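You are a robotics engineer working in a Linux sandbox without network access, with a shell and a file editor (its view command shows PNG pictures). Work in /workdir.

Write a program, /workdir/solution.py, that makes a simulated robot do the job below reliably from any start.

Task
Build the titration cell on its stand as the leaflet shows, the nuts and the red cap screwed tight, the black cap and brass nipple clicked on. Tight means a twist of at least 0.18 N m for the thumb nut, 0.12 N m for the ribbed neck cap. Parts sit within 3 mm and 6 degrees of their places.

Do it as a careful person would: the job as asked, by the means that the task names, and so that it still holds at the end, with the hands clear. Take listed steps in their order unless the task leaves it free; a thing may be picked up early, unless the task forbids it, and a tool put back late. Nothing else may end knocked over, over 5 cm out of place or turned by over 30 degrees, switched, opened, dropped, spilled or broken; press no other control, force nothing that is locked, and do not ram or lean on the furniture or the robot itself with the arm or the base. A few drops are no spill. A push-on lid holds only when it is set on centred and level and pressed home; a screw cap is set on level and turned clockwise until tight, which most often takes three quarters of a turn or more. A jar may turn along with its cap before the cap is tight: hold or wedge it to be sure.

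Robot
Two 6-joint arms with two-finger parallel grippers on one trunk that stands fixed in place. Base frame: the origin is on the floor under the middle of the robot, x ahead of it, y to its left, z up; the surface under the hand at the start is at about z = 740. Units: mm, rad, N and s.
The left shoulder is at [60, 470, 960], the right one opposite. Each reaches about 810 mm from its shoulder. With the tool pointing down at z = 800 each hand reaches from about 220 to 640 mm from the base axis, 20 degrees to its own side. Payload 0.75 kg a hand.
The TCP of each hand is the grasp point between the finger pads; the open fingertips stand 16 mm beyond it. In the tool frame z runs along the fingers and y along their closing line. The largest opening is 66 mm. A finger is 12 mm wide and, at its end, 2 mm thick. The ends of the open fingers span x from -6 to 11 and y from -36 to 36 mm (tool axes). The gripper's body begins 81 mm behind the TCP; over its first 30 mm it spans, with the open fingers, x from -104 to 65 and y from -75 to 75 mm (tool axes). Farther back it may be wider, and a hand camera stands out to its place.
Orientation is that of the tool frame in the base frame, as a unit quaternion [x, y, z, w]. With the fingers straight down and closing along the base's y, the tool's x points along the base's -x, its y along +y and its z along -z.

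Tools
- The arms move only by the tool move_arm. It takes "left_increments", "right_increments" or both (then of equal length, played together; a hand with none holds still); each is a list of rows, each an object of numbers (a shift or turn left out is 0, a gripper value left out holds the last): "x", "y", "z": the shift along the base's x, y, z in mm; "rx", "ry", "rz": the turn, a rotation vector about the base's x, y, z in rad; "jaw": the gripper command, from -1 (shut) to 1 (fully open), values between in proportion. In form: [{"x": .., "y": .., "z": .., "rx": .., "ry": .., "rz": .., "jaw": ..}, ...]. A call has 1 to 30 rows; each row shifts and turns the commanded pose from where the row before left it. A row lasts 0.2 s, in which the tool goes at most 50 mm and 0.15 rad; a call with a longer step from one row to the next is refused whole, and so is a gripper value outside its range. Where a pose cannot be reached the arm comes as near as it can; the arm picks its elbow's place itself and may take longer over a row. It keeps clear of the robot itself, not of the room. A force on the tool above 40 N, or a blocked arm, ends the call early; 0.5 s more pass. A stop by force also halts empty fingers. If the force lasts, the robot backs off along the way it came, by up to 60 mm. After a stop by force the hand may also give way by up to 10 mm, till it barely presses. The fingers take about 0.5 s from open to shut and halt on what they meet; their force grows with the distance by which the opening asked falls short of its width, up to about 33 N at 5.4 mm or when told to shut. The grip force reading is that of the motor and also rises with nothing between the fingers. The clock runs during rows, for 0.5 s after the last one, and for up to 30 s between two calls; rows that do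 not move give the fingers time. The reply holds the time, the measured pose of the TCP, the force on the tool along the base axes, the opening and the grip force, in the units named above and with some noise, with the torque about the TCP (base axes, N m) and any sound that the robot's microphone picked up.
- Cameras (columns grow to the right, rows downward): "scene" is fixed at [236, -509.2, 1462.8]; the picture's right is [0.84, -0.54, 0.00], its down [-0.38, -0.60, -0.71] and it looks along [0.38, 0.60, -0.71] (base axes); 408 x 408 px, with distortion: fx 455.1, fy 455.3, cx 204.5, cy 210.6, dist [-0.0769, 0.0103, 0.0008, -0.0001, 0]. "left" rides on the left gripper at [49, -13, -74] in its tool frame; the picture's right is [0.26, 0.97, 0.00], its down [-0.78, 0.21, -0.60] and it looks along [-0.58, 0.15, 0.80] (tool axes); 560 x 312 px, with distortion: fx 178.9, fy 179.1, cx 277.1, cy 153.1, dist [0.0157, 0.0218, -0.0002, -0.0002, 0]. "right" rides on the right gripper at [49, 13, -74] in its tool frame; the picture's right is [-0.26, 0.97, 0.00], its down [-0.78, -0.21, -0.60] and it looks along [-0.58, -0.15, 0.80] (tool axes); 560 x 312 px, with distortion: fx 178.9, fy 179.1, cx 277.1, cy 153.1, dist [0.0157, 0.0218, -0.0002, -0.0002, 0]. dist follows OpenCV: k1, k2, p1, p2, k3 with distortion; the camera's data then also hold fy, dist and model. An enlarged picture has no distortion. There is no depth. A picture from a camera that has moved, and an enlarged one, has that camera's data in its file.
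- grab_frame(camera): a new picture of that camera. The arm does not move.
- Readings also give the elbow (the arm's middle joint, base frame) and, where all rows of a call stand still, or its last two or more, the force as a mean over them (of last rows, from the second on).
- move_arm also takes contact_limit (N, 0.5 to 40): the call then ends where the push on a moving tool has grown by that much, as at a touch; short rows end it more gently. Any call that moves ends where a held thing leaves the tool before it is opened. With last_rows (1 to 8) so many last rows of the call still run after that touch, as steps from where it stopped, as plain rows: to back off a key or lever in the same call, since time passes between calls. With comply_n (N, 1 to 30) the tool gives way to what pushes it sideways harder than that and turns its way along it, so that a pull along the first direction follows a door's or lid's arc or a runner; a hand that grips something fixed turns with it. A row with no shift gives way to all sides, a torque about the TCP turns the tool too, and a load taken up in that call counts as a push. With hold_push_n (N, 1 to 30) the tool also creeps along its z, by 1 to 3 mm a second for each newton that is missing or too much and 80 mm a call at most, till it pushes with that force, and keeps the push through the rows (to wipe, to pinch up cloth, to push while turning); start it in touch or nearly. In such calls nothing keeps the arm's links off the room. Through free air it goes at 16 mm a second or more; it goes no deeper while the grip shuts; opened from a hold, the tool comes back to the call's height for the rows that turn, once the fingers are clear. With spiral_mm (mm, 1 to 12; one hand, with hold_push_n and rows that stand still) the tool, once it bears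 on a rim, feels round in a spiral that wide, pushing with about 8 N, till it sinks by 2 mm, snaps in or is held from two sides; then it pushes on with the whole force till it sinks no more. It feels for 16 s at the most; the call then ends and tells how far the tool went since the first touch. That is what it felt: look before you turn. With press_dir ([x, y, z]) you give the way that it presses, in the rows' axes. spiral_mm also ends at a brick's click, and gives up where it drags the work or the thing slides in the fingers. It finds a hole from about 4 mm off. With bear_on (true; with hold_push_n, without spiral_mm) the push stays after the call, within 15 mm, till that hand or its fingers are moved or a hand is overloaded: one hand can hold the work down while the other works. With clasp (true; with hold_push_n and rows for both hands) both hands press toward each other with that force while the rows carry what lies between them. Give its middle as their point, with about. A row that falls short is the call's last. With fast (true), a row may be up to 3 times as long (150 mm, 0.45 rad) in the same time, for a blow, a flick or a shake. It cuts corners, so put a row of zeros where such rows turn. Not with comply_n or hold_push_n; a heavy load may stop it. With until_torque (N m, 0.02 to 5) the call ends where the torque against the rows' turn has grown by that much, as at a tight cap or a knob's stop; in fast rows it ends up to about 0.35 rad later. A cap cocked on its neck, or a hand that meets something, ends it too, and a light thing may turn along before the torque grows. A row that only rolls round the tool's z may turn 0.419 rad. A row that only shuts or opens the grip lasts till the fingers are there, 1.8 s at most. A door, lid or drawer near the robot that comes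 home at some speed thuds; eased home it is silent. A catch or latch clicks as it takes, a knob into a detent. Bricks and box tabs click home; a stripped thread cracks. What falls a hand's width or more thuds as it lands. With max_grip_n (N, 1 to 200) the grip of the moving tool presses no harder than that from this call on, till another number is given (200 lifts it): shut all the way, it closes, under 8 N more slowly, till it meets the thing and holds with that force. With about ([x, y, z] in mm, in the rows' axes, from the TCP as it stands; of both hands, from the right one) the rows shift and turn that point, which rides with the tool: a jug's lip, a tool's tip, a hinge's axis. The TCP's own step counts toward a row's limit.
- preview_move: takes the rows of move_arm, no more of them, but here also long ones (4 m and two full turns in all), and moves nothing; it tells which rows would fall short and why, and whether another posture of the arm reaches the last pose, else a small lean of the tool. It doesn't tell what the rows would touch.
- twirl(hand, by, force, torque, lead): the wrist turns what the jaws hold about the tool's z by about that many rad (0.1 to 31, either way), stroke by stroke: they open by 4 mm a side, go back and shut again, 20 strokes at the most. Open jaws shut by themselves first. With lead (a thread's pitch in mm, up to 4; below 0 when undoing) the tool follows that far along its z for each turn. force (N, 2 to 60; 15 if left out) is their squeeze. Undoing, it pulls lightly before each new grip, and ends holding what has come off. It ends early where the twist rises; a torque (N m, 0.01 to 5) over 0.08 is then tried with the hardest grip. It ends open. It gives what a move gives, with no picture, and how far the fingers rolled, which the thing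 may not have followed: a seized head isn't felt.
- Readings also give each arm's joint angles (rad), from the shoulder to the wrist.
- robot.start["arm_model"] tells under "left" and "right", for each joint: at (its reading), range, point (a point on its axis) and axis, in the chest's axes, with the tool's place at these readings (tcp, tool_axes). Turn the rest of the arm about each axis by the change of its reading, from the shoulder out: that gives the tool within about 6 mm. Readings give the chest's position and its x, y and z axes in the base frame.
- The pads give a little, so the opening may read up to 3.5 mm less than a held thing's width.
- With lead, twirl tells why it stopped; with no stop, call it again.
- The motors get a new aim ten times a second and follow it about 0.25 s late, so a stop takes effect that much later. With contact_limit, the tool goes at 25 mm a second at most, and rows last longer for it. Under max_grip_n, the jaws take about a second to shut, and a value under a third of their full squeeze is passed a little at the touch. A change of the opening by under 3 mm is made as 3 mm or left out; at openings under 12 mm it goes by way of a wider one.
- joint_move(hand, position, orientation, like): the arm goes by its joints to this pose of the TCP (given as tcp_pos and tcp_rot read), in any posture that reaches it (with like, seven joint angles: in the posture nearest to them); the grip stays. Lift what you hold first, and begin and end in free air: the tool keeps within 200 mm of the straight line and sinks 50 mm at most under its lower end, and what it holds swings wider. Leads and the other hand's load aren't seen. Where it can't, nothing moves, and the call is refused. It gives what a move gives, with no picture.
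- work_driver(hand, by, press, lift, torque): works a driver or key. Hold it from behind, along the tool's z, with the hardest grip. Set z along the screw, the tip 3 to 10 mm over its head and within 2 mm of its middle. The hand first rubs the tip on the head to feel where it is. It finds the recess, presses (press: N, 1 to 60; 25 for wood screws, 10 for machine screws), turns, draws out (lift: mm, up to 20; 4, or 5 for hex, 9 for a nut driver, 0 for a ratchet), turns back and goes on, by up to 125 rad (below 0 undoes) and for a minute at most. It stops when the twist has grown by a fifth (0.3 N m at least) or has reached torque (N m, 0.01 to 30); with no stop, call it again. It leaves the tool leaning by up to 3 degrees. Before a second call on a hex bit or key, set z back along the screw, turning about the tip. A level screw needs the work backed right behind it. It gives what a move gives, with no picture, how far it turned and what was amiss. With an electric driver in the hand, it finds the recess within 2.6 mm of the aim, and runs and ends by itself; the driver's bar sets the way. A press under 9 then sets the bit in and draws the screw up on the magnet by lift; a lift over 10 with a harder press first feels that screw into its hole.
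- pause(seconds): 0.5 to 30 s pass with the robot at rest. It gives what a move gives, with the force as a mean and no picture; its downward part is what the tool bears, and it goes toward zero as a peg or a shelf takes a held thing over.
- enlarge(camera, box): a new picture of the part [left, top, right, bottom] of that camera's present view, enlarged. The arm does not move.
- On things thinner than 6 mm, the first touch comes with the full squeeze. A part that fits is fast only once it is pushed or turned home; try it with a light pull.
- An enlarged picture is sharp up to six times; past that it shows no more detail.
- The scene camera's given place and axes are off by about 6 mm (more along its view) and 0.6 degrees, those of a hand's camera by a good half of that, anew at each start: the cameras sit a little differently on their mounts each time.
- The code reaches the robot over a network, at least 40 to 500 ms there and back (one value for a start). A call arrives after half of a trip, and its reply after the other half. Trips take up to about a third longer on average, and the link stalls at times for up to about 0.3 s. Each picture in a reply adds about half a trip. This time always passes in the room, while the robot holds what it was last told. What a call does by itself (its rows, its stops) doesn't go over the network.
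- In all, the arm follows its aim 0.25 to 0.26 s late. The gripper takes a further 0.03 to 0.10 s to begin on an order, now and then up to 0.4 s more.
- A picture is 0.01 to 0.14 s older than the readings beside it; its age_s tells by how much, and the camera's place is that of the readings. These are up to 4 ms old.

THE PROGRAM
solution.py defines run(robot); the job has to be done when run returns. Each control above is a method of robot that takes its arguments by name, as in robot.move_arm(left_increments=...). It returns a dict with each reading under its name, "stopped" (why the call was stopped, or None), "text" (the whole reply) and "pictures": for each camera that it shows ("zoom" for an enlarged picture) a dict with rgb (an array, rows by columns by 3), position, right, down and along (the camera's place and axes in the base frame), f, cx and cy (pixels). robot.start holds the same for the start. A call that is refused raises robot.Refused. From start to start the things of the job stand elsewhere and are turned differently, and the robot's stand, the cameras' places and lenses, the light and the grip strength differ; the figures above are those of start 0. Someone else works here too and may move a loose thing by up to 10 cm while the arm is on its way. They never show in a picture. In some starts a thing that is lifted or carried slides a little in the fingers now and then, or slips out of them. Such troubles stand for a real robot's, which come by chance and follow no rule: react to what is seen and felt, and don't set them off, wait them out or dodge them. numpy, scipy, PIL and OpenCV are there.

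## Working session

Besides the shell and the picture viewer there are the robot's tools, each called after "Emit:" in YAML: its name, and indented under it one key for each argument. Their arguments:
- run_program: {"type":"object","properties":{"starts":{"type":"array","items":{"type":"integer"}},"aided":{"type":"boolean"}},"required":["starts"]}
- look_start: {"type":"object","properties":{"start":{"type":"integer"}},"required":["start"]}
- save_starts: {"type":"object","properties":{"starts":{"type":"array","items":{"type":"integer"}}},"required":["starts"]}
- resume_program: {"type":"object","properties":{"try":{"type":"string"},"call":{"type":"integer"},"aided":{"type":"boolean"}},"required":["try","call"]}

Start 0 reads:
time_s: 0.0
left_tcp_pos: [268.8, 110.2, 1063.5]
left_tcp_rot: [0.001, 1.0, 0.005, -0.002]
left_ft_force: [0.5, 0.2, 0.0]
left_torque: [-0.01, 0.01, 0.0]
left_finger_gap: 66.0
left_grip_force: 0.0
left_joint angles: [1.045, 0.204, 0.0, 1.295, -0.002, 1.655, 1.044]
left_elbow: [119.9, 367.0, 1242.0]
right_tcp_pos: [268.8, -108.0, 1070.9]
right_tcp_rot: [-0.001, 1.0, -0.004, -0.002]
right_ft_force: [-0.4, -0.4, 0.3]
right_torque: [0.03, 0.04, -0.02]
right_finger_gap: 66.0
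right_grip_force: 0.0
right_joint angles: [1.047, 0.213, 0.0, 1.257, 0.0, 1.682, 1.045]
right_elbow: [121.0, -365.1, 1241.1]
chest position: [0.1, -0.0, 960.0]
chest axes: [[1.0, 0.0, 0.0], [0.0, 1.0, 0.0], [0.0, 0.0, 1.0]]
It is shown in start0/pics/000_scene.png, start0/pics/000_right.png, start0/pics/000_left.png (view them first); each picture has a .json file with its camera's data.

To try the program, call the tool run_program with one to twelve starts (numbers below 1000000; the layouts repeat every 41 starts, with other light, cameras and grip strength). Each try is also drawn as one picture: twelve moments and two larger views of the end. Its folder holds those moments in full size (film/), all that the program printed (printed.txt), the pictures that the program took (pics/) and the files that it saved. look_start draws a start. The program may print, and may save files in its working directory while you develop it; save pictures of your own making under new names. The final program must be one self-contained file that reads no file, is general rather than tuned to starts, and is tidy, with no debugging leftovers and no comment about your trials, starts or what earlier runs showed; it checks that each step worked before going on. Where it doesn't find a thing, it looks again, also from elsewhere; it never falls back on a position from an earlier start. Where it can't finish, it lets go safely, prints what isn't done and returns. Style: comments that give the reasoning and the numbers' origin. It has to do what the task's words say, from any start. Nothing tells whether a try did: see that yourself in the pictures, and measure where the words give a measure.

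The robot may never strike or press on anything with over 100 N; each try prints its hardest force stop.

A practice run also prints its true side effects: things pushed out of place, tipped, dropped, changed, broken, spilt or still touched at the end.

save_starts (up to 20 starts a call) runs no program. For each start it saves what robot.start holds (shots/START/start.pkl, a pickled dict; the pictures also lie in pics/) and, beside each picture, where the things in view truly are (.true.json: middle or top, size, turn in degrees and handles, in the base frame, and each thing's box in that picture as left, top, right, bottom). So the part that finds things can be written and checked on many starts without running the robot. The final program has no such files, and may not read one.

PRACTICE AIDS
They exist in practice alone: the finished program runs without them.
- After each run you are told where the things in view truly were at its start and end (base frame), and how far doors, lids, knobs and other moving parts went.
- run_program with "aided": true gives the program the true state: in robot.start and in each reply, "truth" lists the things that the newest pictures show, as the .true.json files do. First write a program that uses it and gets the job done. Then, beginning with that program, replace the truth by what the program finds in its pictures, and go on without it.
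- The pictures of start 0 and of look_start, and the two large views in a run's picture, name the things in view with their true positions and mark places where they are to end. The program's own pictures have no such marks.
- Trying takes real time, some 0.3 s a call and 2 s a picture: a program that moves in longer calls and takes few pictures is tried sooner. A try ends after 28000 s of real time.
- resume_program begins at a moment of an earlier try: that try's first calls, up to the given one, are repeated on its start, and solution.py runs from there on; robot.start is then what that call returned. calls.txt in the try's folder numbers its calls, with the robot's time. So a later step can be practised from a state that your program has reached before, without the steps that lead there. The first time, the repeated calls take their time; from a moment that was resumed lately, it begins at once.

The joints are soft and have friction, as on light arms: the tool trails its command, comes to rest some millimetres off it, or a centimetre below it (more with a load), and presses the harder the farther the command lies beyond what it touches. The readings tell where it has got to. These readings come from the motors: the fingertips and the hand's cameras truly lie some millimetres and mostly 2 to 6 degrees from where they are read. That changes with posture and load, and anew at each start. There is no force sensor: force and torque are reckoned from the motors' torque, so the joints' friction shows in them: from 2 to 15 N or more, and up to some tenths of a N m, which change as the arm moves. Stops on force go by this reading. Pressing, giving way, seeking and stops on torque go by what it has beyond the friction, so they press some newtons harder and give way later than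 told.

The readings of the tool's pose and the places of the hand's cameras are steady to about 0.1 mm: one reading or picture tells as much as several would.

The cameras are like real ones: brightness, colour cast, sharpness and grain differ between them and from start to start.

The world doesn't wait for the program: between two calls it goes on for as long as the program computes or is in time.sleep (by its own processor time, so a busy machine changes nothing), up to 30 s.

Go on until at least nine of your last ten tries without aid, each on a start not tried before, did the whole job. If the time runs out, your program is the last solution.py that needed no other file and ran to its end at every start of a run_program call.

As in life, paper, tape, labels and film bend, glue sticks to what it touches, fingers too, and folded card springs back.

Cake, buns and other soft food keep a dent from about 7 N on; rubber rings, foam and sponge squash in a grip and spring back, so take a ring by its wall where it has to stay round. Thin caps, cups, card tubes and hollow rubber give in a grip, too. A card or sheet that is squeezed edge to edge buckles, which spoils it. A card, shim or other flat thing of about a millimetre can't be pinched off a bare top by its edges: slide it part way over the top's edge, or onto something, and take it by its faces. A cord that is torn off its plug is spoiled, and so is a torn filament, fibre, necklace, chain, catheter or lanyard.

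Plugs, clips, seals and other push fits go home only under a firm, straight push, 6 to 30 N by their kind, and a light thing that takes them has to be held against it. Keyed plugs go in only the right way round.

```bash
cd /workdir; ls -laR . | head -50; nproc; free -g; python3 -V; python3 -c "import numpy, scipy, cv2, PIL; print(numpy.__version__, scipy.__version__, cv2.__version__, PIL.__version__)"; pip list 2>/dev/null
```

```text
.:
total 16
drwxr-xr-x  4 agent agent 4096 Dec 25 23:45 .
drwxr-xr-x 22 root  root  4096 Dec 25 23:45 ..
drwxr-xr-x  2 agent agent 4096 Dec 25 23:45 pics
drwxr-xr-x  3 agent agent 4096 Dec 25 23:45 start0

./pics:
total 8
drwxr-xr-x 2 agent agent 4096 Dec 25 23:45 .
drwxr-xr-x 4 agent agent 4096 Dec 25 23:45 ..

./start0:
total 12
drwxr-xr-x 3 agent agent 4096 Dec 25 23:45 .
drwxr-xr-x 4 agent agent 4096 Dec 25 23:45 ..
drwxr-xr-x 2 agent agent 4096 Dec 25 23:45 pics

./start0/pics:
total 800
drwxr-xr-x 2 agent agent   4096 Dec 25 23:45 .
drwxr-xr-x 3 agent agent   4096 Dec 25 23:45 ..
-rw-r--r-- 1 agent agent    274 Jan  1  1970 000_left.json
-rw-r--r-- 1 agent agent 233885 Jan  1  1970 000_left.png
-rw-r--r-- 1 agent agent    277 Jan  1  1970 000_right.json
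-rw-r--r-- 1 agent agent 264268 Jan  1  1970 000_right.png
-rw-r--r-- 1 agent agent    275 Jan  1  1970 000_scene.json
-rw-r--r-- 1 agent agent 294580 Jan  1  1970 000_scene.png
2
               total        used        free      shared  buff/cache   available
Mem:               3           0           3           0           0           3
Swap:              0           0           0
Python 3.13.15
2.3.5 1.16.1 4.12.0 12.3.0
```

View /workdir/start0/pics/000_scene.png

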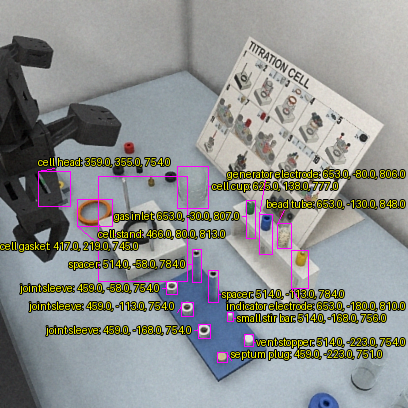

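View /workdir/start0/pics/000_right.png

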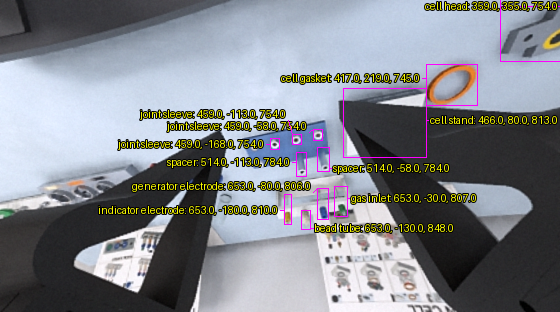

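View /workdir/start0/pics/000_left.png

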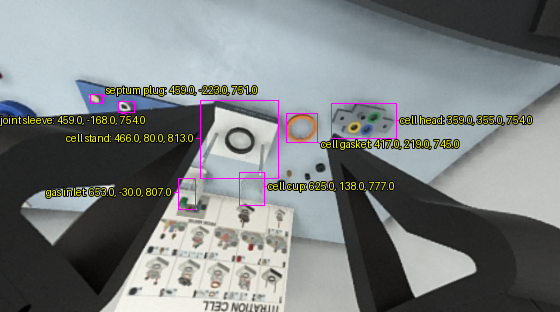

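Emit:
save_starts:
  starts: [0,1,2,3,4,5,6,7,8,9,10,11,12,13,14,15,16,17,18,19]

```text
shots/0: start.pkl, pics/000_scene.true.json, pics/000_right.true.json, pics/000_left.true.json
shots/1: start.pkl, pics/000_scene.true.json, pics/000_right.true.json, pics/000_left.true.json
shots/2: start.pkl, pics/000_scene.true.json, pics/000_right.true.json, pics/000_left.true.json
shots/3: start.pkl, pics/000_scene.true.json, pics/000_right.true.json, pics/000_left.true.json
shots/4: start.pkl, pics/000_scene.true.json, pics/000_right.true.json, pics/000_left.true.json
shots/5: start.pkl, pics/000_scene.true.json, pics/000_right.true.json, pics/000_left.true.json
shots/6: start.pkl, pics/000_scene.true.json, pics/000_right.true.json, pics/000_left.true.json
shots/7: start.pkl, pics/000_scene.true.json, pics/000_right.true.json, pics/000_left.true.json
shots/8: start.pkl, pics/000_scene.true.json, pics/000_right.true.json, pics/000_left.true.json
shots/9: start.pkl, pics/000_scene.true.json, pics/000_right.true.json, pics/000_left.true.json
shots/10: start.pkl, pics/000_scene.true.json, pics/000_right.true.json, pics/000_left.true.json
shots/11: start.pkl, pics/000_scene.true.json, pics/000_right.true.json, pics/000_left.true.json
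shots/12: start.pkl, pics/000_scene.true.json, pics/000_right.true.json, pics/000_left.true.json
shots/13: start.pkl, pics/000_scene.true.json, pics/000_right.true.json, pics/000_left.true.json
shots/14: start.pkl, pics/000_scene.true.json, pics/000_right.true.json, pics/000_left.true.json
shots/15: start.pkl, pics/000_scene.true.json, pics/000_right.true.json, pics/000_left.true.json
shots/16: start.pkl, pics/000_scene.true.json, pics/000_right.true.json, pics/000_left.true.json
shots/17: start.pkl, pics/000_scene.true.json, pics/000_right.true.json, pics/000_left.true.json
shots/18: start.pkl, pics/000_scene.true.json, pics/000_right.true.json, pics/000_left.true.json
shots/19: start.pkl, pics/000_scene.true.json, pics/000_right.true.json, pics/000_left.true.json
```

```bash
cd /workdir; cat start0/pics/*.json; ls -R shots | head -40; cat shots/0/pics/*scene.true.json
```

```text
{"position": [221.1, 97.3, 1137.1], "right": [-0.2552, 0.9669, 0.0113], "down": [0.7782, 0.1983, 0.5959], "along": [0.5739, 0.1609, -0.8029], "f": 178.9, "cx": 277.1, "cy": 153.1, "fy": 179.1, "dist": [0.0157, 0.0218, -0.0002, -0.0002, 0], "model": "radial", "age_s": 0.081}{"position": [219.9, -94.4, 1145.0], "right": [0.2541, 0.9672, -0.0096], "down": [0.7788, -0.1987, 0.5949], "along": [0.5734, -0.1587, -0.8037], "f": 178.9, "cx": 277.1, "cy": 153.1, "fy": 179.1, "dist": [0.0157, 0.0218, -0.0002, -0.0002, 0], "model": "radial", "age_s": 0.098}{"position": [236.0, -509.2, 1462.8], "right": [0.8443, -0.5358, 0.0], "down": [-0.379, -0.5972, -0.7069], "along": [0.3788, 0.5969, -0.7073], "f": 455.1, "cx": 204.5, "cy": 210.6, "fy": 455.3, "dist": [-0.0769, 0.0103, 0.0008, -0.0001, 0], "model": "radial", "age_s": 0.093}shots:
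0
1
10
11
12
13
14
15
16
17
18
19
2
3
4
5
6
7
8
9

shots/0:
pics
start.pkl

shots/0/pics:
000_left.json
000_left.png
000_left.true.json
000_right.json
000_right.png
000_right.true.json
000_scene.json
000_scene.png
000_scene.true.json

shots/1:
pics
start.pkl
{"time_s": 0.0, "things": [{"name": "cell stand", "centre": [466.0, 80.0, 813.0], "size": [150.0, 130.0, 147.0], "yaw": -92.0, "tilt": 0, "foot_top_z": [740.0, 887.0], "box": [98, 176, 187, 281]}, {"name": "cell cup", "centre": [625.0, 138.0, 777.0], "size": [66.0, 66.0, 75.0], "yaw": -81.0, "tilt": 0, "foot_top_z": [740.0, 815.0], "box": [177, 166, 208, 208]}, {"name": "cell gasket", "centre": [417.0, 219.0, 745.0], "size": [75.0, 75.0, 10.0], "yaw": -93.0, "tilt": 0, "foot_top_z": [740.0, 750.0], "box": [77, 199, 112, 226]}, {"name": "cell head", "centre": [359.0, 355.0, 754.0], "size": [142.0, 74.0, 28.0], "yaw": -86.0, "tilt": 0, "foot_top_z": [740.0, 768.0], "box": [38, 171, 70, 206]}, {"name": "spacer", "centre": [514.0, -58.0, 784.0], "size": [18.0, 18.0, 80.0], "yaw": -90.0, "tilt": 0, "foot_top_z": [744.0, 823.0], "box": [192, 249, 201, 282]}, {"name": "spacer", "centre": [514.0, -113.0, 784.0], "size": [18.0, 18.0, 80.0], "yaw": -90.0, "tilt": 0, "foot_top_z": [744.0, 823.0], "box": [208, 270, 218, 302]}, {"name": "small stir bar", "centre": [514.0, -168.0, 756.0], "size": [9.0, 9.0, 25.0], "yaw": -90.0, "tilt": 0, "foot_top_z": [744.0, 769.0], "box": [227, 312, 233, 321]}, {"name": "joint sleeve", "centre": [459.0, -58.0, 754.0], "size": [21.0, 21.0, 21.0], "yaw": -90.0, "tilt": 0, "foot_top_z": [744.0, 765.0], "box": [166, 281, 177, 294]}, {"name": "joint sleeve", "centre": [459.0, -113.0, 754.0], "size": [21.0, 21.0, 21.0], "yaw": -90.0, "tilt": 0, "foot_top_z": [744.0, 765.0], "box": [181, 302, 193, 316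]}, {"name": "joint sleeve", "centre": [459.0, -168.0, 754.0], "size": [21.0, 21.0, 21.0], "yaw": -90.0, "tilt": 0, "foot_top_z": [744.0, 765.0], "box": [198, 324, 210, 338]}, {"name": "septum plug", "centre": [459.0, -223.0, 751.0], "size": [15.0, 15.0, 15.0], "yaw": -90.0, "tilt": 0, "foot_top_z": [744.0, 759.0], "box": [217, 352, 227, 362]}, {"name": "generator electrode", "centre": [653.0, -80.0, 806.0], "size": [19.0, 19.0, 101.0], "yaw": -90.0, "tilt": 0, "foot_top_z": [756.0, 857.0], "box": [259, 214, 272, 254]}, {"name": "indicator electrode", "centre": [653.0, -180.0, 810.0], "size": [18.0, 18.0, 104.0], "yaw": -90.0, "tilt": 0, "foot_top_z": [758.0, 862.0], "box": [291, 250, 308, 288]}, {"name": "gas inlet", "centre": [653.0, -30.0, 807.0], "size": [18.0, 18.0, 102.0], "yaw": -90.0, "tilt": 0, "foot_top_z": [756.0, 858.0], "box": [246, 200, 255, 238]}, {"name": "bead tube", "centre": [653.0, -130.0, 848.0], "size": [21.0, 21.0, 59.0], "yaw": -90.0, "tilt": 0, "foot_top_z": [819.0, 878.0], "box": [277, 223, 291, 248]}, {"name": "vent stopper", "centre": [514.0, -223.0, 754.0], "size": [16.0, 16.0, 21.0], "yaw": -90.0, "tilt": 0, "foot_top_z": [744.0, 765.0], "box": [244, 334, 253, 346]}]}
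```

```bash
cd /workdir; python3 -c "
import json,glob
for s in range(20):
    th={}
    for c in ['scene','left','right']:
        for t in json.load(open(f'shots/{s}/pics/000_{c}.true.json'))['things']:
            th[(t['name'],tuple(t['centre']))]=t
    print('---',s)
    if s<4:
      for k,t in th.items(): print(t['name'],t['centre'],t['size'],t['yaw'],t['foot_top_z'],[ (k,v) for k,v in t.items() if k not in ('name','centre','size','yaw','tilt','foot_top_z','box')])
    else:
      print([(t['name'],t['centre'],t['yaw']) for t in th.values() if t['name'].startswith('cell')], len(th))
"
python3 -c "
import pickle
d=pickle.load(open('/workdir/shots/0/start.pkl','rb'))
for k,v in d.items():
    if k!='pictures': print(k,v)
print({k:(v if k!='rgb' else v.shape) for k,v in d['pictures']['left'].items()})
"
```

```text
--- 0
cell stand [466.0, 80.0, 813.0] [150.0, 130.0, 147.0] -92.0 [740.0, 887.0] []
cell cup [625.0, 138.0, 777.0] [66.0, 66.0, 75.0] -81.0 [740.0, 815.0] []
cell gasket [417.0, 219.0, 745.0] [75.0, 75.0, 10.0] -93.0 [740.0, 750.0] []
cell head [359.0, 355.0, 754.0] [142.0, 74.0, 28.0] -86.0 [740.0, 768.0] []
spacer [514.0, -58.0, 784.0] [18.0, 18.0, 80.0] -90.0 [744.0, 823.0] []
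spacer [514.0, -113.0, 784.0] [18.0, 18.0, 80.0] -90.0 [744.0, 823.0] []
small stir bar [514.0, -168.0, 756.0] [9.0, 9.0, 25.0] -90.0 [744.0, 769.0] []
joint sleeve [459.0, -58.0, 754.0] [21.0, 21.0, 21.0] -90.0 [744.0, 765.0] []
joint sleeve [459.0, -113.0, 754.0] [21.0, 21.0, 21.0] -90.0 [744.0, 765.0] []
joint sleeve [459.0, -168.0, 754.0] [21.0, 21.0, 21.0] -90.0 [744.0, 765.0] []
septum plug [459.0, -223.0, 751.0] [15.0, 15.0, 15.0] -90.0 [744.0, 759.0] []
generator electrode [653.0, -80.0, 806.0] [19.0, 19.0, 101.0] -90.0 [756.0, 857.0] []
indicator electrode [653.0, -180.0, 810.0] [18.0, 18.0, 104.0] -90.0 [758.0, 862.0] []
gas inlet [653.0, -30.0, 807.0] [18.0, 18.0, 102.0] -90.0 [756.0, 858.0] []
bead tube [653.0, -130.0, 848.0] [21.0, 21.0, 59.0] -90.0 [819.0, 878.0] []
vent stopper [514.0, -223.0, 754.0] [16.0, 16.0, 21.0] -90.0 [744.0, 765.0] []
--- 1
cell stand [447.0, 98.0, 813.0] [150.0, 130.0, 147.0] -92.0 [740.0, 887.0] []
cell cup [583.0, 144.0, 777.0] [66.0, 66.0, 75.0] -68.0 [740.0, 815.0] []
cell gasket [412.0, 250.0, 745.0] [75.0, 75.0, 10.0] -103.0 [740.0, 750.0] []
cell head [463.0, 417.0, 754.0] [142.0, 74.0, 28.0] -85.0 [740.0, 768.0] []
spacer [475.0, -70.0, 784.0] [18.0, 18.0, 80.0] -107.0 [744.0, 823.0] []
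spacer [460.0, -123.0, 784.0] [18.0, 18.0, 80.0] -107.0 [744.0, 823.0] []
small stir bar [444.0, -176.0, 756.0] [9.0, 9.0, 25.0] -107.0 [744.0, 769.0] []
joint sleeve [422.0, -55.0, 754.0] [21.0, 21.0, 21.0] -107.0 [744.0, 765.0] []
joint sleeve [407.0, -108.0, 754.0] [21.0, 21.0, 21.0] -107.0 [744.0, 765.0] []
joint sleeve [391.0, -160.0, 754.0] [21.0, 21.0, 21.0] -107.0 [744.0, 765.0] []
septum plug [376.0, -213.0, 751.0] [15.0, 15.0, 15.0] -107.0 [744.0, 759.0] []
generator electrode [644.0, -132.0, 806.0] [19.0, 19.0, 101.0] -105.0 [756.0, 857.0] []
indicator electrode [618.0, -228.0, 810.0] [18.0, 18.0, 104.0] -105.0 [758.0, 862.0] []
gas inlet [657.0, -84.0, 807.0] [18.0, 18.0, 102.0] -105.0 [756.0, 858.0] []
bead tube [631.0, -180.0, 848.0] [21.0, 21.0, 59.0] -105.0 [819.0, 878.0] []
vent stopper [428.0, -229.0, 754.0] [16.0, 16.0, 21.0] -107.0 [744.0, 765.0] []
--- 2
cell stand [524.0, 76.0, 813.0] [150.0, 130.0, 147.0] -78.0 [740.0, 887.0] []
cell cup [625.0, 241.0, 777.0] [66.0, 66.0, 75.0] -68.0 [740.0, 815.0] []
cell gasket [369.0, 151.0, 745.0] [75.0, 75.0, 10.0] -77.0 [740.0, 750.0] []
cell head [458.0, 390.0, 754.0] [142.0, 74.0, 28.0] -64.0 [740.0, 768.0] []
spacer [443.0, -90.0, 784.0] [18.0, 18.0, 80.0] -63.0 [744.0, 823.0] []
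spacer [468.0, -139.0, 784.0] [18.0, 18.0, 80.0] -63.0 [744.0, 823.0] []
small stir bar [493.0, -188.0, 756.0] [9.0, 9.0, 25.0] -63.0 [744.0, 769.0] []
joint sleeve [394.0, -115.0, 754.0] [21.0, 21.0, 21.0] -63.0 [744.0, 765.0] []
joint sleeve [419.0, -164.0, 754.0] [21.0, 21.0, 21.0] -63.0 [744.0, 765.0] []
joint sleeve [444.0, -213.0, 754.0] [21.0, 21.0, 21.0] -63.0 [744.0, 765.0] []
septum plug [469.0, -262.0, 751.0] [15.0, 15.0, 15.0] -63.0 [744.0, 759.0] []
generator electrode [638.0, -131.0, 806.0] [19.0, 19.0, 101.0] -75.0 [756.0, 857.0] []
indicator electrode [663.0, -227.0, 810.0] [18.0, 18.0, 104.0] -75.0 [758.0, 862.0] []
gas inlet [626.0, -82.0, 807.0] [18.0, 18.0, 102.0] -75.0 [756.0, 858.0] []
bead tube [651.0, -179.0, 848.0] [21.0, 21.0, 59.0] -75.0 [819.0, 878.0] []
vent stopper [518.0, -237.0, 754.0] [16.0, 16.0, 21.0] -63.0 [744.0, 765.0] []
--- 3
cell stand [468.0, 82.0, 813.0] [150.0, 130.0, 147.0] -81.0 [740.0, 887.0] []
cell cup [644.0, 215.0, 777.0] [66.0, 66.0, 75.0] -90.0 [740.0, 815.0] []
cell gasket [483.0, 231.0, 745.0] [75.0, 75.0, 10.0] -86.0 [740.0, 750.0] []
cell head [483.0, 368.0, 754.0] [142.0, 74.0, 28.0] -92.0 [740.0, 768.0] []
spacer [444.0, -84.0, 784.0] [18.0, 18.0, 80.0] -55.0 [744.0, 823.0] []
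spacer [476.0, -129.0, 784.0] [18.0, 18.0, 80.0] -55.0 [744.0, 823.0] []
small stir bar [508.0, -174.0, 756.0] [9.0, 9.0, 25.0] -55.0 [744.0, 769.0] []
joint sleeve [400.0, -116.0, 754.0] [21.0, 21.0, 21.0] -55.0 [744.0, 765.0] []
joint sleeve [431.0, -161.0, 754.0] [21.0, 21.0, 21.0] -55.0 [744.0, 765.0] []
joint sleeve [463.0, -206.0, 754.0] [21.0, 21.0, 21.0] -55.0 [744.0, 765.0] []
septum plug [495.0, -250.0, 751.0] [15.0, 15.0, 15.0] -55.0 [744.0, 759.0] []
generator electrode [652.0, -124.0, 806.0] [19.0, 19.0, 101.0] -98.0 [756.0, 857.0] []
indicator electrode [639.0, -223.0, 810.0] [18.0, 18.0, 104.0] -98.0 [758.0, 862.0] []
gas inlet [659.0, -74.0, 807.0] [18.0, 18.0, 102.0] -98.0 [756.0, 858.0] []
bead tube [645.0, -173.0, 848.0] [21.0, 21.0, 59.0] -98.0 [819.0, 878.0] []
vent stopper [540.0, -219.0, 754.0] [16.0, 16.0, 21.0] -55.0 [744.0, 765.0] []
--- 4
[('cell stand', [462.0, 99.0, 813.0], -81.0), ('cell cup', [654.0, 102.0, 777.0], -84.0), ('cell gasket', [465.0, 248.0, 745.0], -93.0), ('cell head', [472.0, 398.0, 754.0], -74.0)] 16
--- 5
[('cell stand', [463.0, 68.0, 813.0], -90.0), ('cell cup', [646.0, 153.0, 777.0], -100.0), ('cell gasket', [435.0, 214.0, 745.0], -118.0), ('cell head', [474.0, 420.0, 754.0], -111.0)] 16
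--- 6
[('cell stand', [475.0, 91.0, 813.0], -88.0), ('cell cup', [630.0, 108.0, 777.0], -63.0), ('cell gasket', [338.0, 206.0, 745.0], -52.0), ('cell head', [387.0, 375.0, 754.0], -81.0)] 16
--- 7
[('cell stand', [476.0, 52.0, 813.0], -86.0), ('cell cup', [651.0, 153.0, 777.0], -70.0), ('cell gasket', [409.0, 198.0, 745.0], -123.0), ('cell head', [427.0, 414.0, 754.0], -68.0)] 16
--- 8
[('cell stand', [496.0, 84.0, 813.0], -95.0), ('cell cup', [644.0, 259.0, 777.0], -75.0), ('cell gasket', [356.0, 146.0, 745.0], -77.0), ('cell head', [356.0, 344.0, 754.0], -91.0)] 16
--- 9
[('cell stand', [457.0, 66.0, 813.0], -102.0), ('cell cup', [616.0, 172.0, 777.0], -65.0), ('cell gasket', [344.0, 223.0, 745.0], -81.0), ('cell head', [471.0, 370.0, 754.0], -116.0)] 16
--- 10
[('cell stand', [524.0, 87.0, 813.0], -68.0), ('cell cup', [617.0, 260.0, 777.0], -106.0), ('cell gasket', [361.0, 127.0, 745.0], -122.0), ('cell head', [399.0, 396.0, 754.0], -126.0)] 16
--- 11
[('cell stand', [497.0, 56.0, 813.0], -99.0), ('cell cup', [645.0, 266.0, 777.0], -92.0), ('cell gasket', [504.0, 211.0, 745.0], -91.0), ('cell head', [350.0, 315.0, 754.0], -84.0)] 16
--- 12
[('cell stand', [527.0, 90.0, 813.0], -96.0), ('cell cup', [665.0, 119.0, 777.0], -78.0), ('cell gasket', [374.0, 184.0, 745.0], -88.0), ('cell head', [404.0, 375.0, 754.0], -64.0)] 16
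--- 13
[('cell stand', [501.0, 68.0, 813.0], -110.0), ('cell cup', [650.0, 174.0, 777.0], -82.0), ('cell gasket', [394.0, 240.0, 745.0], -97.0), ('cell head', [363.0, 391.0, 754.0], -79.0)] 16
--- 14
[('cell stand', [472.0, 69.0, 813.0], -114.0), ('cell cup', [653.0, 122.0, 777.0], -54.0), ('cell gasket', [474.0, 234.0, 745.0], -83.0), ('cell head', [422.0, 389.0, 754.0], -111.0)] 16
--- 15
[('cell stand', [441.0, 78.0, 813.0], -87.0), ('cell cup', [631.0, 237.0, 777.0], -86.0), ('cell gasket', [389.0, 232.0, 745.0], -93.0), ('cell head', [396.0, 368.0, 754.0], -98.0)] 16
--- 16
[('cell stand', [492.0, 90.0, 813.0], -107.0), ('cell cup', [641.0, 249.0, 777.0], -97.0), ('cell gasket', [445.0, 234.0, 745.0], -92.0), ('cell head', [442.0, 372.0, 754.0], -120.0)] 16
--- 17
[('cell stand', [513.0, 78.0, 813.0], -92.0), ('cell cup', [608.0, 243.0, 777.0], -78.0), ('cell gasket', [332.0, 127.0, 745.0], -63.0), ('cell head', [481.0, 365.0, 754.0], -83.0)] 16
--- 18
[('cell stand', [448.0, 64.0, 813.0], -84.0), ('cell cup', [584.0, 106.0, 777.0], -70.0), ('cell gasket', [361.0, 222.0, 745.0], -54.0), ('cell head', [477.0, 392.0, 754.0], -113.0)] 16
--- 19
[('cell stand', [487.0, 63.0, 813.0], -104.0), ('cell cup', [615.0, 232.0, 777.0], -113.0), ('cell gasket', [402.0, 229.0, 745.0], -64.0), ('cell head', [381.0, 397.0, 754.0], -98.0)] 16
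stopped None
text time_s: 0.0
left_tcp_pos: [268.8, 110.2, 1063.5]
left_tcp_rot: [0.001, 1.0, 0.005, -0.002]
left_ft_force: [0.5, 0.2, 0.0]
left_torque: [-0.01, 0.01, 0.0]
left_finger_gap: 66.0
left_grip_force: 0.0
left_joint angles: [1.045, 0.204, 0.0, 1.295, -0.002, 1.655, 1.044]
left_elbow: [119.9, 367.0, 1242.0]
right_tcp_pos: [268.8, -108.0, 1070.9]
right_tcp_rot: [-0.001, 1.0, -0.004, -0.002]
right_ft_force: [-0.4, -0.4, 0.3]
right_torque: [0.03, 0.04, -0.02]
right_finger_gap: 66.0
right_grip_force: 0.0
right_joint angles: [1.047, 0.213, 0.0, 1.257, 0.0, 1.682, 1.045]
right_elbow: [121.0, -365.1, 1241.1]
chest position: [0.1, -0.0, 960.0]
chest axes: [[1.0, 0.0, 0.0], [0.0, 1.0, 0.0], [0.0, 0.0, 1.0]]
time_s 0.0
left_tcp_pos [268.8, 110.2, 1063.5]
left_tcp_rot [0.001, 1.0, 0.005, -0.002]
left_ft_force [0.5, 0.2, 0.0]
left_torque [-0.01, 0.01, 0.0]
left_finger_gap 66.0
left_grip_force 0.0
left_joint angles [1.045, 0.204, 0.0, 1.295, -0.002, 1.655, 1.044]
left_elbow [119.9, 367.0, 1242.0]
right_tcp_pos [268.8, -108.0, 1070.9]
right_tcp_rot [-0.001, 1.0, -0.004, -0.002]
right_ft_force [-0.4, -0.4, 0.3]
right_torque [0.03, 0.04, -0.02]
right_finger_gap 66.0
right_grip_force 0.0
right_joint angles [1.047, 0.213, 0.0, 1.257, 0.0, 1.682, 1.045]
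right_elbow [121.0, -365.1, 1241.1]
chest position [0.1, -0.0, 960.0]
chest axes [[1.0, 0.0, 0.0], [0.0, 1.0, 0.0], [0.0, 0.0, 1.0]]
arm_model {'left': {'at': [1.04563, 0.20385, 0.0, 1.29521, -0.00105, 1.65387, 1.04371], 'range': [[-3.05433, 3.05433], [-1.81514, 1.22173], [0.0, 0.0], [0.03491, 3.10669], [-3.05433, 3.05433], [-1.8326, 2.19911], [-3.05433, 3.05433]], 'point': [[60.0, 470.0, -48.0], [60.0, 470.0, 0.0], [60.0, 470.0, 0.0], [119.7, 367.0, 281.7], [219.7, 194.4, 296.1], [269.7, 108.1, 303.3], [269.2, 109.2, 198.5]], 'axis': [[0.0, 0.0, -1.0], [0.8652, 0.5014, 0.0], [0.0, 0.0, 0.0], [0.8652, 0.5014, 0.0], [-0.5001, 0.863, -0.0718], [0.8652, 0.5015, 0.0011], [0.0047, -0.0104, 0.9999]], 'slides': [False, False, False, False, False, False, False], 'tcp': [268.9, 110.2, 103.5], 'tool_axes': [[-1.0, 0.0009, 0.0039], [0.0009, 0.9999, 0.0104], [-0.0039, 0.0104, -0.9999]]}, 'right': {'at': [1.04755, 0.2131, 0.0, 1.25681, 0.00017, 1.68232, 1.0451], 'range': [[-3.05433, 3.05433], [-1.81514, 1.22173], [0.0, 0.0], [0.03491, 3.10669], [-3.05433, 3.05433], [-1.8326, 2.19911], [-3.05433, 3.05433]], 'point': [[60.0, -470.0, -48.1], [60.0, -470.0, 0.0], [60.0, -470.0, 0.0], [120.8, -364.6, 280.6], [220.2, -192.3, 300.8], [269.9, -106.1, 310.8], [269.4, -107.1, 206.1]], 'axis': [[0.0, 0.0, 1.0], [-0.8662, 0.4997, 0.0], [0.0, 0.0, 0.0], [-0.8662, 0.4997, 0.0], [0.4972, 0.8618, 0.1007], [-0.8662, 0.4997, 0.0002], [-0.0055, -0.0091, -0.9999]], 'slides': [False, False, False, False, False, False, False], 'tcp': [268.9, -107.9, 111.1], 'tool_axes': [[-1.0, -0.0017, 0.0047], [-0.0017, 1.0, -0.0091], [-0.0047, -0.0091, -0.9999]]}}
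{'position': array([ 221.1,   97.3, 1137.1]), 'right': array([-0.2552,  0.9669,  0.0113]), 'down': array([0.7782, 0.1983, 0.5959]), 'along': array([ 0.5739,  0.1609, -0.8029]), 'f': 178.9, 'cx': 277.1, 'cy': 153.1, 'fy': 179.1, 'dist': array([ 0.0157,  0.0218, -0.0002, -0.0002,  0.    ]), 'model': 'radial', 'age_s': 0.081, 'rgb': (312, 560, 3)}
```

```bash
cd /workdir; python3 -c "
from PIL import Image
W=Image.new('RGB',(408*4,408*3))
for s in range(12):
    W.paste(Image.open(f'shots/{s}/pics/000_scene.png'),((s%4)*408,(s//4)*408))
W.save('/tmp/m.png')
Image.open('shots/0/pics/000_scene.png').resize((1224,1224),Image.LANCZOS).save('/tmp/s0.png')
"
```

```text
(no output)
```

View /tmp/m.png

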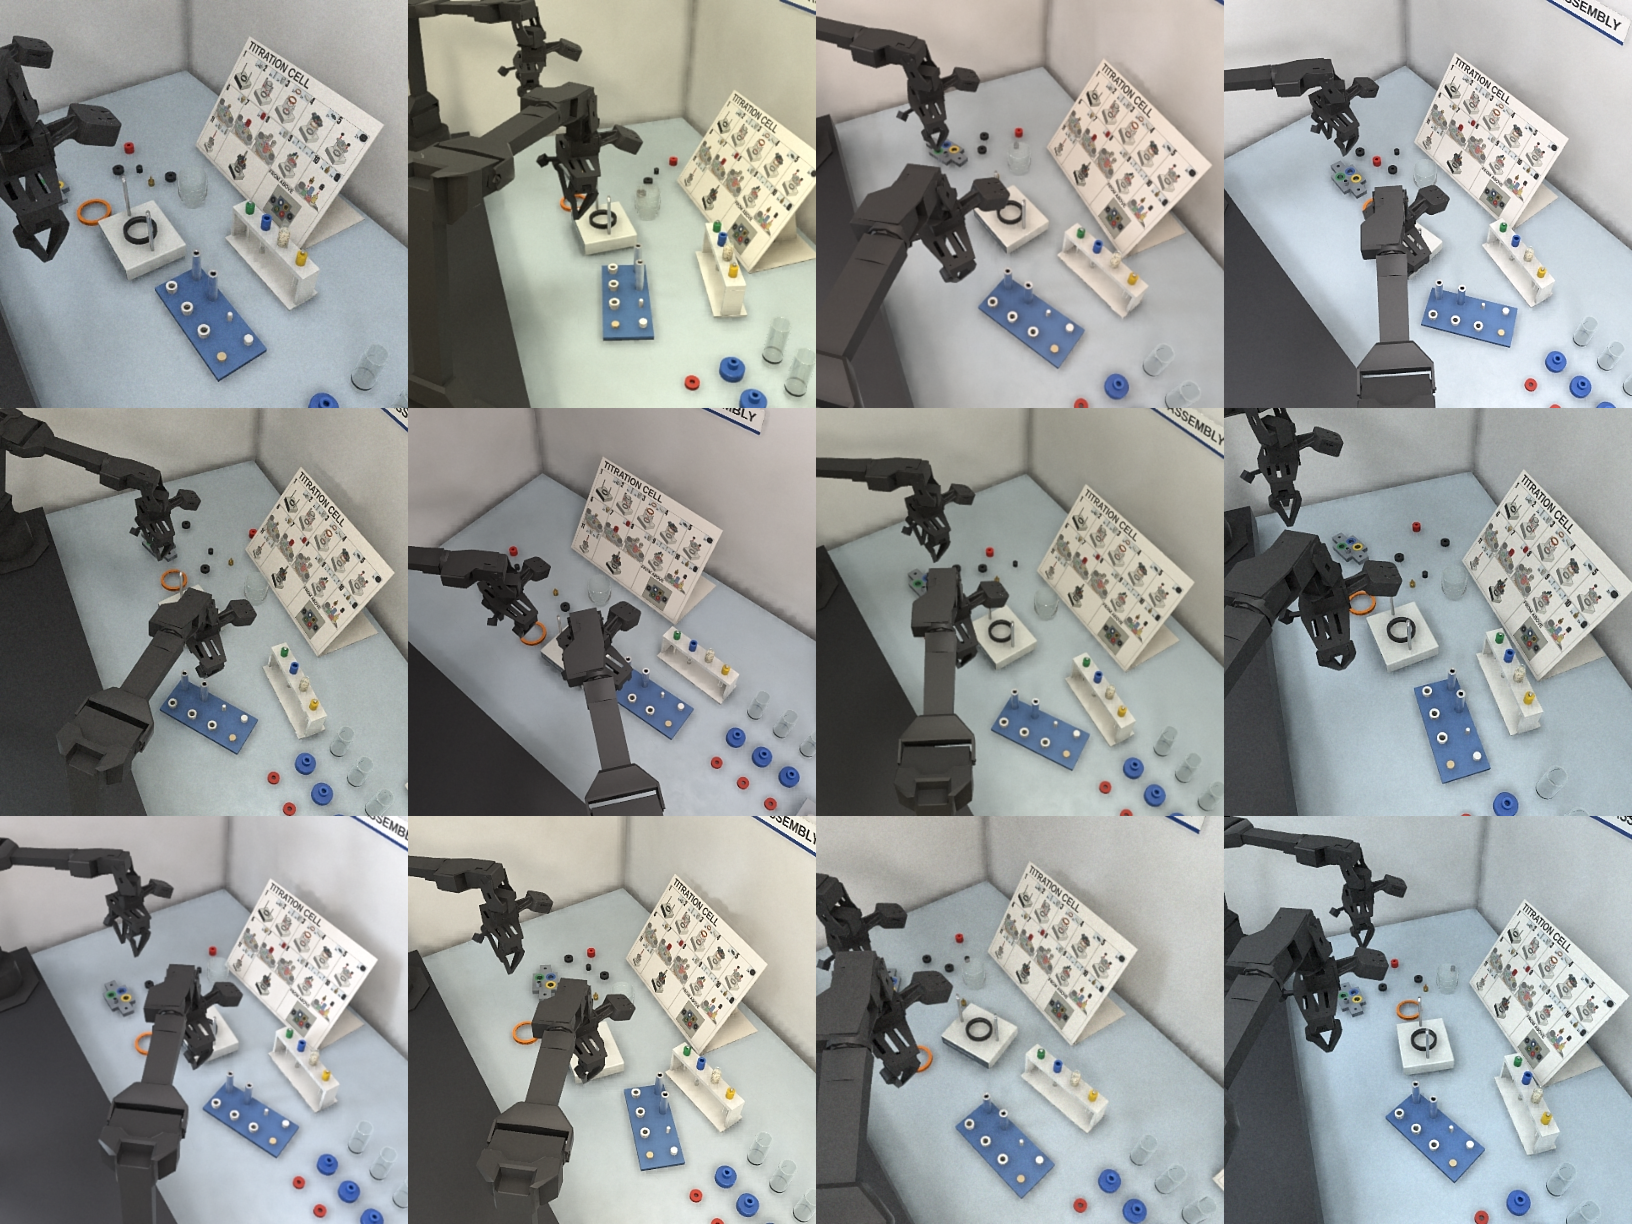

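View /tmp/s0.png

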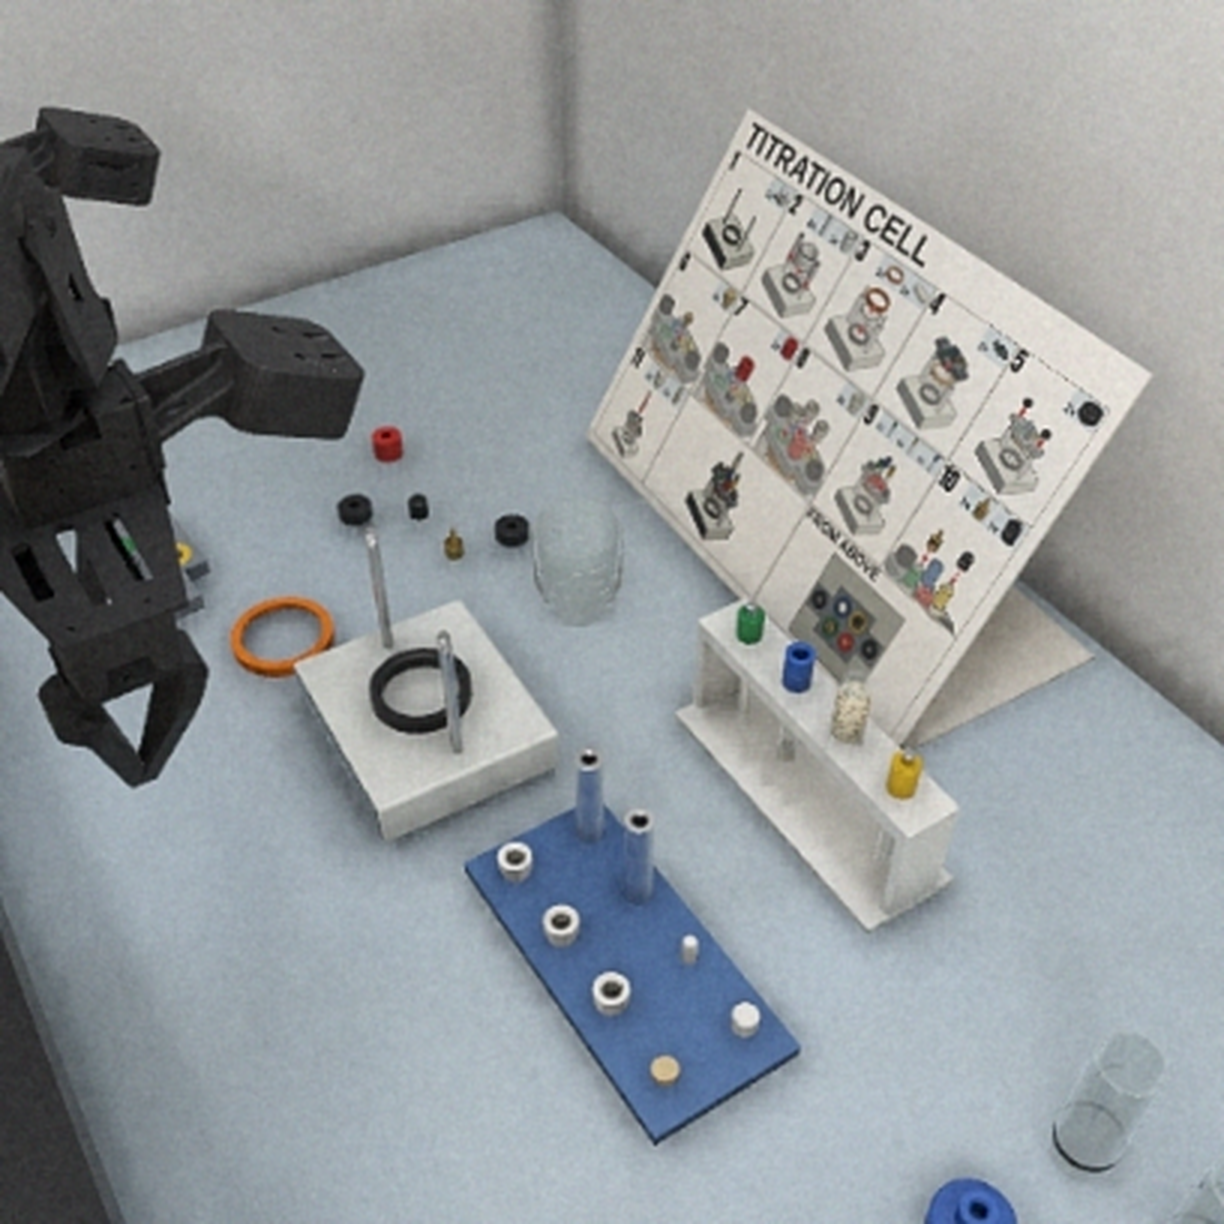

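```bash
cd /workdir; cat > solution.py <<'EOF'
import numpy as np
from PIL import Image
def run(robot):
    print([m for m in dir(robot) if not m.startswith('_')])
    print(robot.start.get('truth'))
    for i,box in enumerate([[190,30,390,250],[195,50,290,145],[260,70,355,165],[300,110,390,200],[190,100,280,190],[240,130,340,230],[100,135,200,235],[150,240,270,380],[220,190,330,310]]):
        r=robot.enlarge(camera='scene',box=box)
        p=r['pictures']['zoom']
        print({k:(v if k!='rgb' else v.shape) for k,v in p.items()})
        print(r['text'])
EOF
```

```text
(no output)
```

Emit:
run_program:
  starts: [0]
  aided: true

```text
start 0: the program ran to its end; ended at 4 s after 9 calls; force stops 0; side effects: none; picture: runs/002_start0/film.png
truly, at the start (base frame, mm): cell stand middle [466.0, 80.0, 813.0], turned -92.0 degrees; cell cup middle [625.0, 138.0, 777.0], turned -81.0 degrees; cell gasket middle [417.0, 219.0, 745.0], turned -93.0 degrees; cell head middle [359.0, 355.0, 754.0], turned -86.0 degrees; spacer middle [514.0, -58.0, 784.0], turned -90.0 degrees; spacer middle [514.0, -113.0, 784.0], turned -90.0 degrees; small stir bar middle [514.0, -168.0, 756.0], turned -90.0 degrees; joint sleeve middle [459.0, -58.0, 754.0], turned -90.0 degrees; joint sleeve middle [459.0, -113.0, 754.0], turned -90.0 degrees; joint sleeve middle [459.0, -168.0, 754.0], turned -90.0 degrees; septum plug middle [459.0, -223.0, 751.0], turned -90.0 degrees; generator electrode middle [653.0, -80.0, 806.0], turned -90.0 degrees; indicator electrode middle [653.0, -180.0, 810.0], turned -90.0 degrees; gas inlet middle [653.0, -30.0, 807.0], turned -90.0 degrees; bead tube middle [653.0, -130.0, 848.0], turned -90.0 degrees; vent stopper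 middle [514.0, -223.0, 754.0], turned -90.0 degrees
truly, at the end (base frame, mm): cell stand middle [466.0, 80.0, 813.0], turned -92.0 degrees; cell cup middle [625.0, 138.0, 777.0], turned -81.0 degrees; cell gasket middle [417.0, 219.0, 745.0], turned -93.0 degrees; cell head middle [359.0, 355.0, 754.0], turned -86.0 degrees; spacer middle [514.0, -58.0, 784.0], turned -90.0 degrees; spacer middle [514.0, -113.0, 784.0], turned -90.0 degrees; small stir bar middle [514.0, -168.0, 756.0], turned -90.0 degrees; joint sleeve middle [459.0, -58.0, 754.0], turned -90.0 degrees; joint sleeve middle [459.0, -113.0, 754.0], turned -90.0 degrees; joint sleeve middle [459.0, -168.0, 754.0], turned -90.0 degrees; septum plug middle [459.0, -223.0, 751.0], turned -90.0 degrees; generator electrode middle [653.0, -80.0, 806.0], turned -90.0 degrees; indicator electrode middle [653.0, -180.0, 810.0], turned -90.0 degrees; gas inlet middle [653.0, -30.0, 807.0], turned -90.0 degrees; bead tube middle [653.0, -130.0, 848.0], turned -90.0 degrees; vent stopper middle [514.0, -223.0, 754.0], turned -90.0 degrees
 0.077, 'rgb': (408, 408, 3)}
1.81 times; it has an f, cx and cy of its own
{'position': array([ 236. , -509.2, 1462.8]), 'right': array([ 0.8443, -0.5358,  0.    ]), 'down': array([-0.379 , -0.5972, -0.7069]), 'along': array([ 0.3788,  0.5969, -0.7073]), 'f': 1913.7, 'cx': 42.0, 'cy': 684.3, 'age_s': 0.087, 'rgb': (408, 408, 3)}
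4.21 times; it has an f, cx and cy of its own
{'position': array([ 236. , -509.2, 1462.8]), 'right': array([ 0.8443, -0.5358,  0.    ]), 'down': array([-0.379 , -0.5972, -0.7069]), 'along': array([ 0.3788,  0.5969, -0.7073]), 'f': 1907.0, 'cx': -233.1, 'cy': 599.1, 'age_s': 0.074, 'rgb': (408, 408, 3)}
4.19 times; it has an f, cx and cy of its own
{'position': array([ 236. , -509.2, 1462.8]), 'right': array([ 0.8443, -0.5358,  0.    ]), 'down': array([-0.379 , -0.5972, -0.7069]), 'along': array([ 0.3788,  0.5969, -0.7073]), 'f': 1998.3, 'cx': -420.9, 'cy': 452.0, 'age_s': 0.088, 'rgb': (408, 408, 3)}
4.39 times; it has an f, cx and cy of its own
{'position': array([ 236. , -509.2, 1462.8]), 'right': array([ 0.8443, -0.5358,  0.    ]), 'down': array([-0.379 , -0.5972, -0.7069]), 'along': array([ 0.3788,  0.5969, -0.7073]), 'f': 2045.3, 'cx': 65.6, 'cy': 500.6, 'age_s': 0.089, 'rgb': (408, 408, 3)}
4.49 times; it has an f, cx and cy of its own
{'position': array([ 236. , -509.2, 1462.8]), 'right': array([ 0.8443, -0.5358,  0.    ]), 'down': array([-0.379 , -0.5972, -0.7069]), 'along': array([ 0.3788,  0.5969, -0.7073]), 'f': 1832.9, 'cx': -143.1, 'cy': 328.4, 'age_s': 0.069, 'rgb': (408, 408, 3)}
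4.03 times; it has an f, cx and cy of its own
{'position': array([ 236. , -509.2, 1462.8]), 'right': array([ 0.8443, -0.5358,  0.    ]), 'down': array([-0.379 , -0.5972, -0.7069]), 'along': array([ 0.3788,  0.5969, -0.7073]), 'f': 1845.3, 'cx': 426.3, 'cy': 308.5, 'age_s': 0.083, 'rgb': (408, 408, 3)}
4.05 times; it has an f, cx and cy of its own
{'position': array([ 236. , -509.2, 1462.8]), 'right': array([ 0.8443, -0.5358,  0.    ]), 'down': array([-0.379 , -0.5972, -0.7069]), 'along': array([ 0.3788,  0.5969, -0.7073]), 'f': 1308.9, 'cx': 187.8, 'cy': -84.7, 'age_s': 0.073, 'rgb': (408, 408, 3)}
2.88 times; it has an f, cx and cy of its own
{'position': array([ 236. , -509.2, 1462.8]), 'right': array([ 0.8443, -0.5358,  0.    ]), 'down': array([-0.379 , -0.5972, -0.7069]), 'along': array([ 0.3788,  0.5969, -0.7073]), 'f': 1534.8, 'cx': -35.9, 'cy': 69.7, 'age_s': 0.087, 'rgb': (408, 408, 3)}
3.37 times; it has an f, cx and cy of its own
```

```bash
cd /workdir; ls -R runs/002_start0 | head -80; cat runs/002_start0/printed.txt | head -3 | cut -c1-600; cat runs/002_start0/calls.txt; python3 -c "
from PIL import Image
import glob
fs=sorted(glob.glob('runs/002_start0/pics/*zoom*.png'))
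print(fs)
W=Image.new('RGB',(612*3,612*3))
for s,f in enumerate(fs):
    W.paste(Image.open(f).resize((612,612),Image.LANCZOS),((s%3)*612,(s//3)*612))
W.save('/tmp/m.png')
"
```

```text
runs/002_start0:
calls.txt
film
film.png
pics
printed.txt
solution.py

runs/002_start0/film:
00_0s.png
01_0s.png
02_0s.png
03_0s.png
04_0s.png
05_0s.png
06_4s.png
07_4s.png
08_4s.png
09_4s.png
10_4s.png
11_4s.png

runs/002_start0/pics:
000_left.json
000_left.png
000_right.json
000_right.png
000_scene.json
000_scene.png
001_zoom.json
001_zoom.png
002_zoom.json
002_zoom.png
003_zoom.json
003_zoom.png
004_zoom.json
004_zoom.png
005_zoom.json
005_zoom.png
006_zoom.json
006_zoom.png
007_zoom.json
007_zoom.png
008_zoom.json
008_zoom.png
009_zoom.json
009_zoom.png
['Refused', 'start']
[{'name': 'cell stand', 'centre': [466.0, 80.0, 813.0], 'size': [150.0, 130.0, 147.0], 'yaw': -92.0, 'tilt': 0, 'foot_top_z': [740.0, 887.0]}, {'name': 'cell cup', 'centre': [625.0, 138.0, 777.0], 'size': [66.0, 66.0, 75.0], 'yaw': -81.0, 'tilt': 0, 'foot_top_z': [740.0, 815.0]}, {'name': 'cell gasket', 'centre': [417.0, 219.0, 745.0], 'size': [75.0, 75.0, 10.0], 'yaw': -93.0, 'tilt': 0, 'foot_top_z': [740.0, 750.0]}, {'name': 'cell head', 'centre': [359.0, 355.0, 754.0], 'size': [142.0, 74.0, 28.0], 'yaw': -86.0, 'tilt': 0, 'foot_top_z': [740.0, 768.0]}, {'name': 'spacer', 'centre': [514.0, -
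{'position': array([ 236. , -509.2, 1462.8]), 'right': array([ 0.8443, -0.5358,  0.    ]), 'down': array([-0.379 , -0.5972, -0.7069]), 'along': array([ 0.3788,  0.5969, -0.7073]), 'f': 824.2, 'cx': 44.8, 'cy': 335.7, 'age_s': 0.077, 'rgb': (408, 408, 3)}
1 0.1 s enlarge
2 0.6 s enlarge
3 1.0 s enlarge
4 1.4 s enlarge
5 1.8 s enlarge
6 2.1 s enlarge
7 2.5 s enlarge
8 2.9 s enlarge
9 3.3 s enlarge
['runs/002_start0/pics/001_zoom.png', 'runs/002_start0/pics/002_zoom.png', 'runs/002_start0/pics/003_zoom.png', 'runs/002_start0/pics/004_zoom.png', 'runs/002_start0/pics/005_zoom.png', 'runs/002_start0/pics/006_zoom.png', 'runs/002_start0/pics/007_zoom.png', 'runs/002_start0/pics/008_zoom.png', 'runs/002_start0/pics/009_zoom.png']
```

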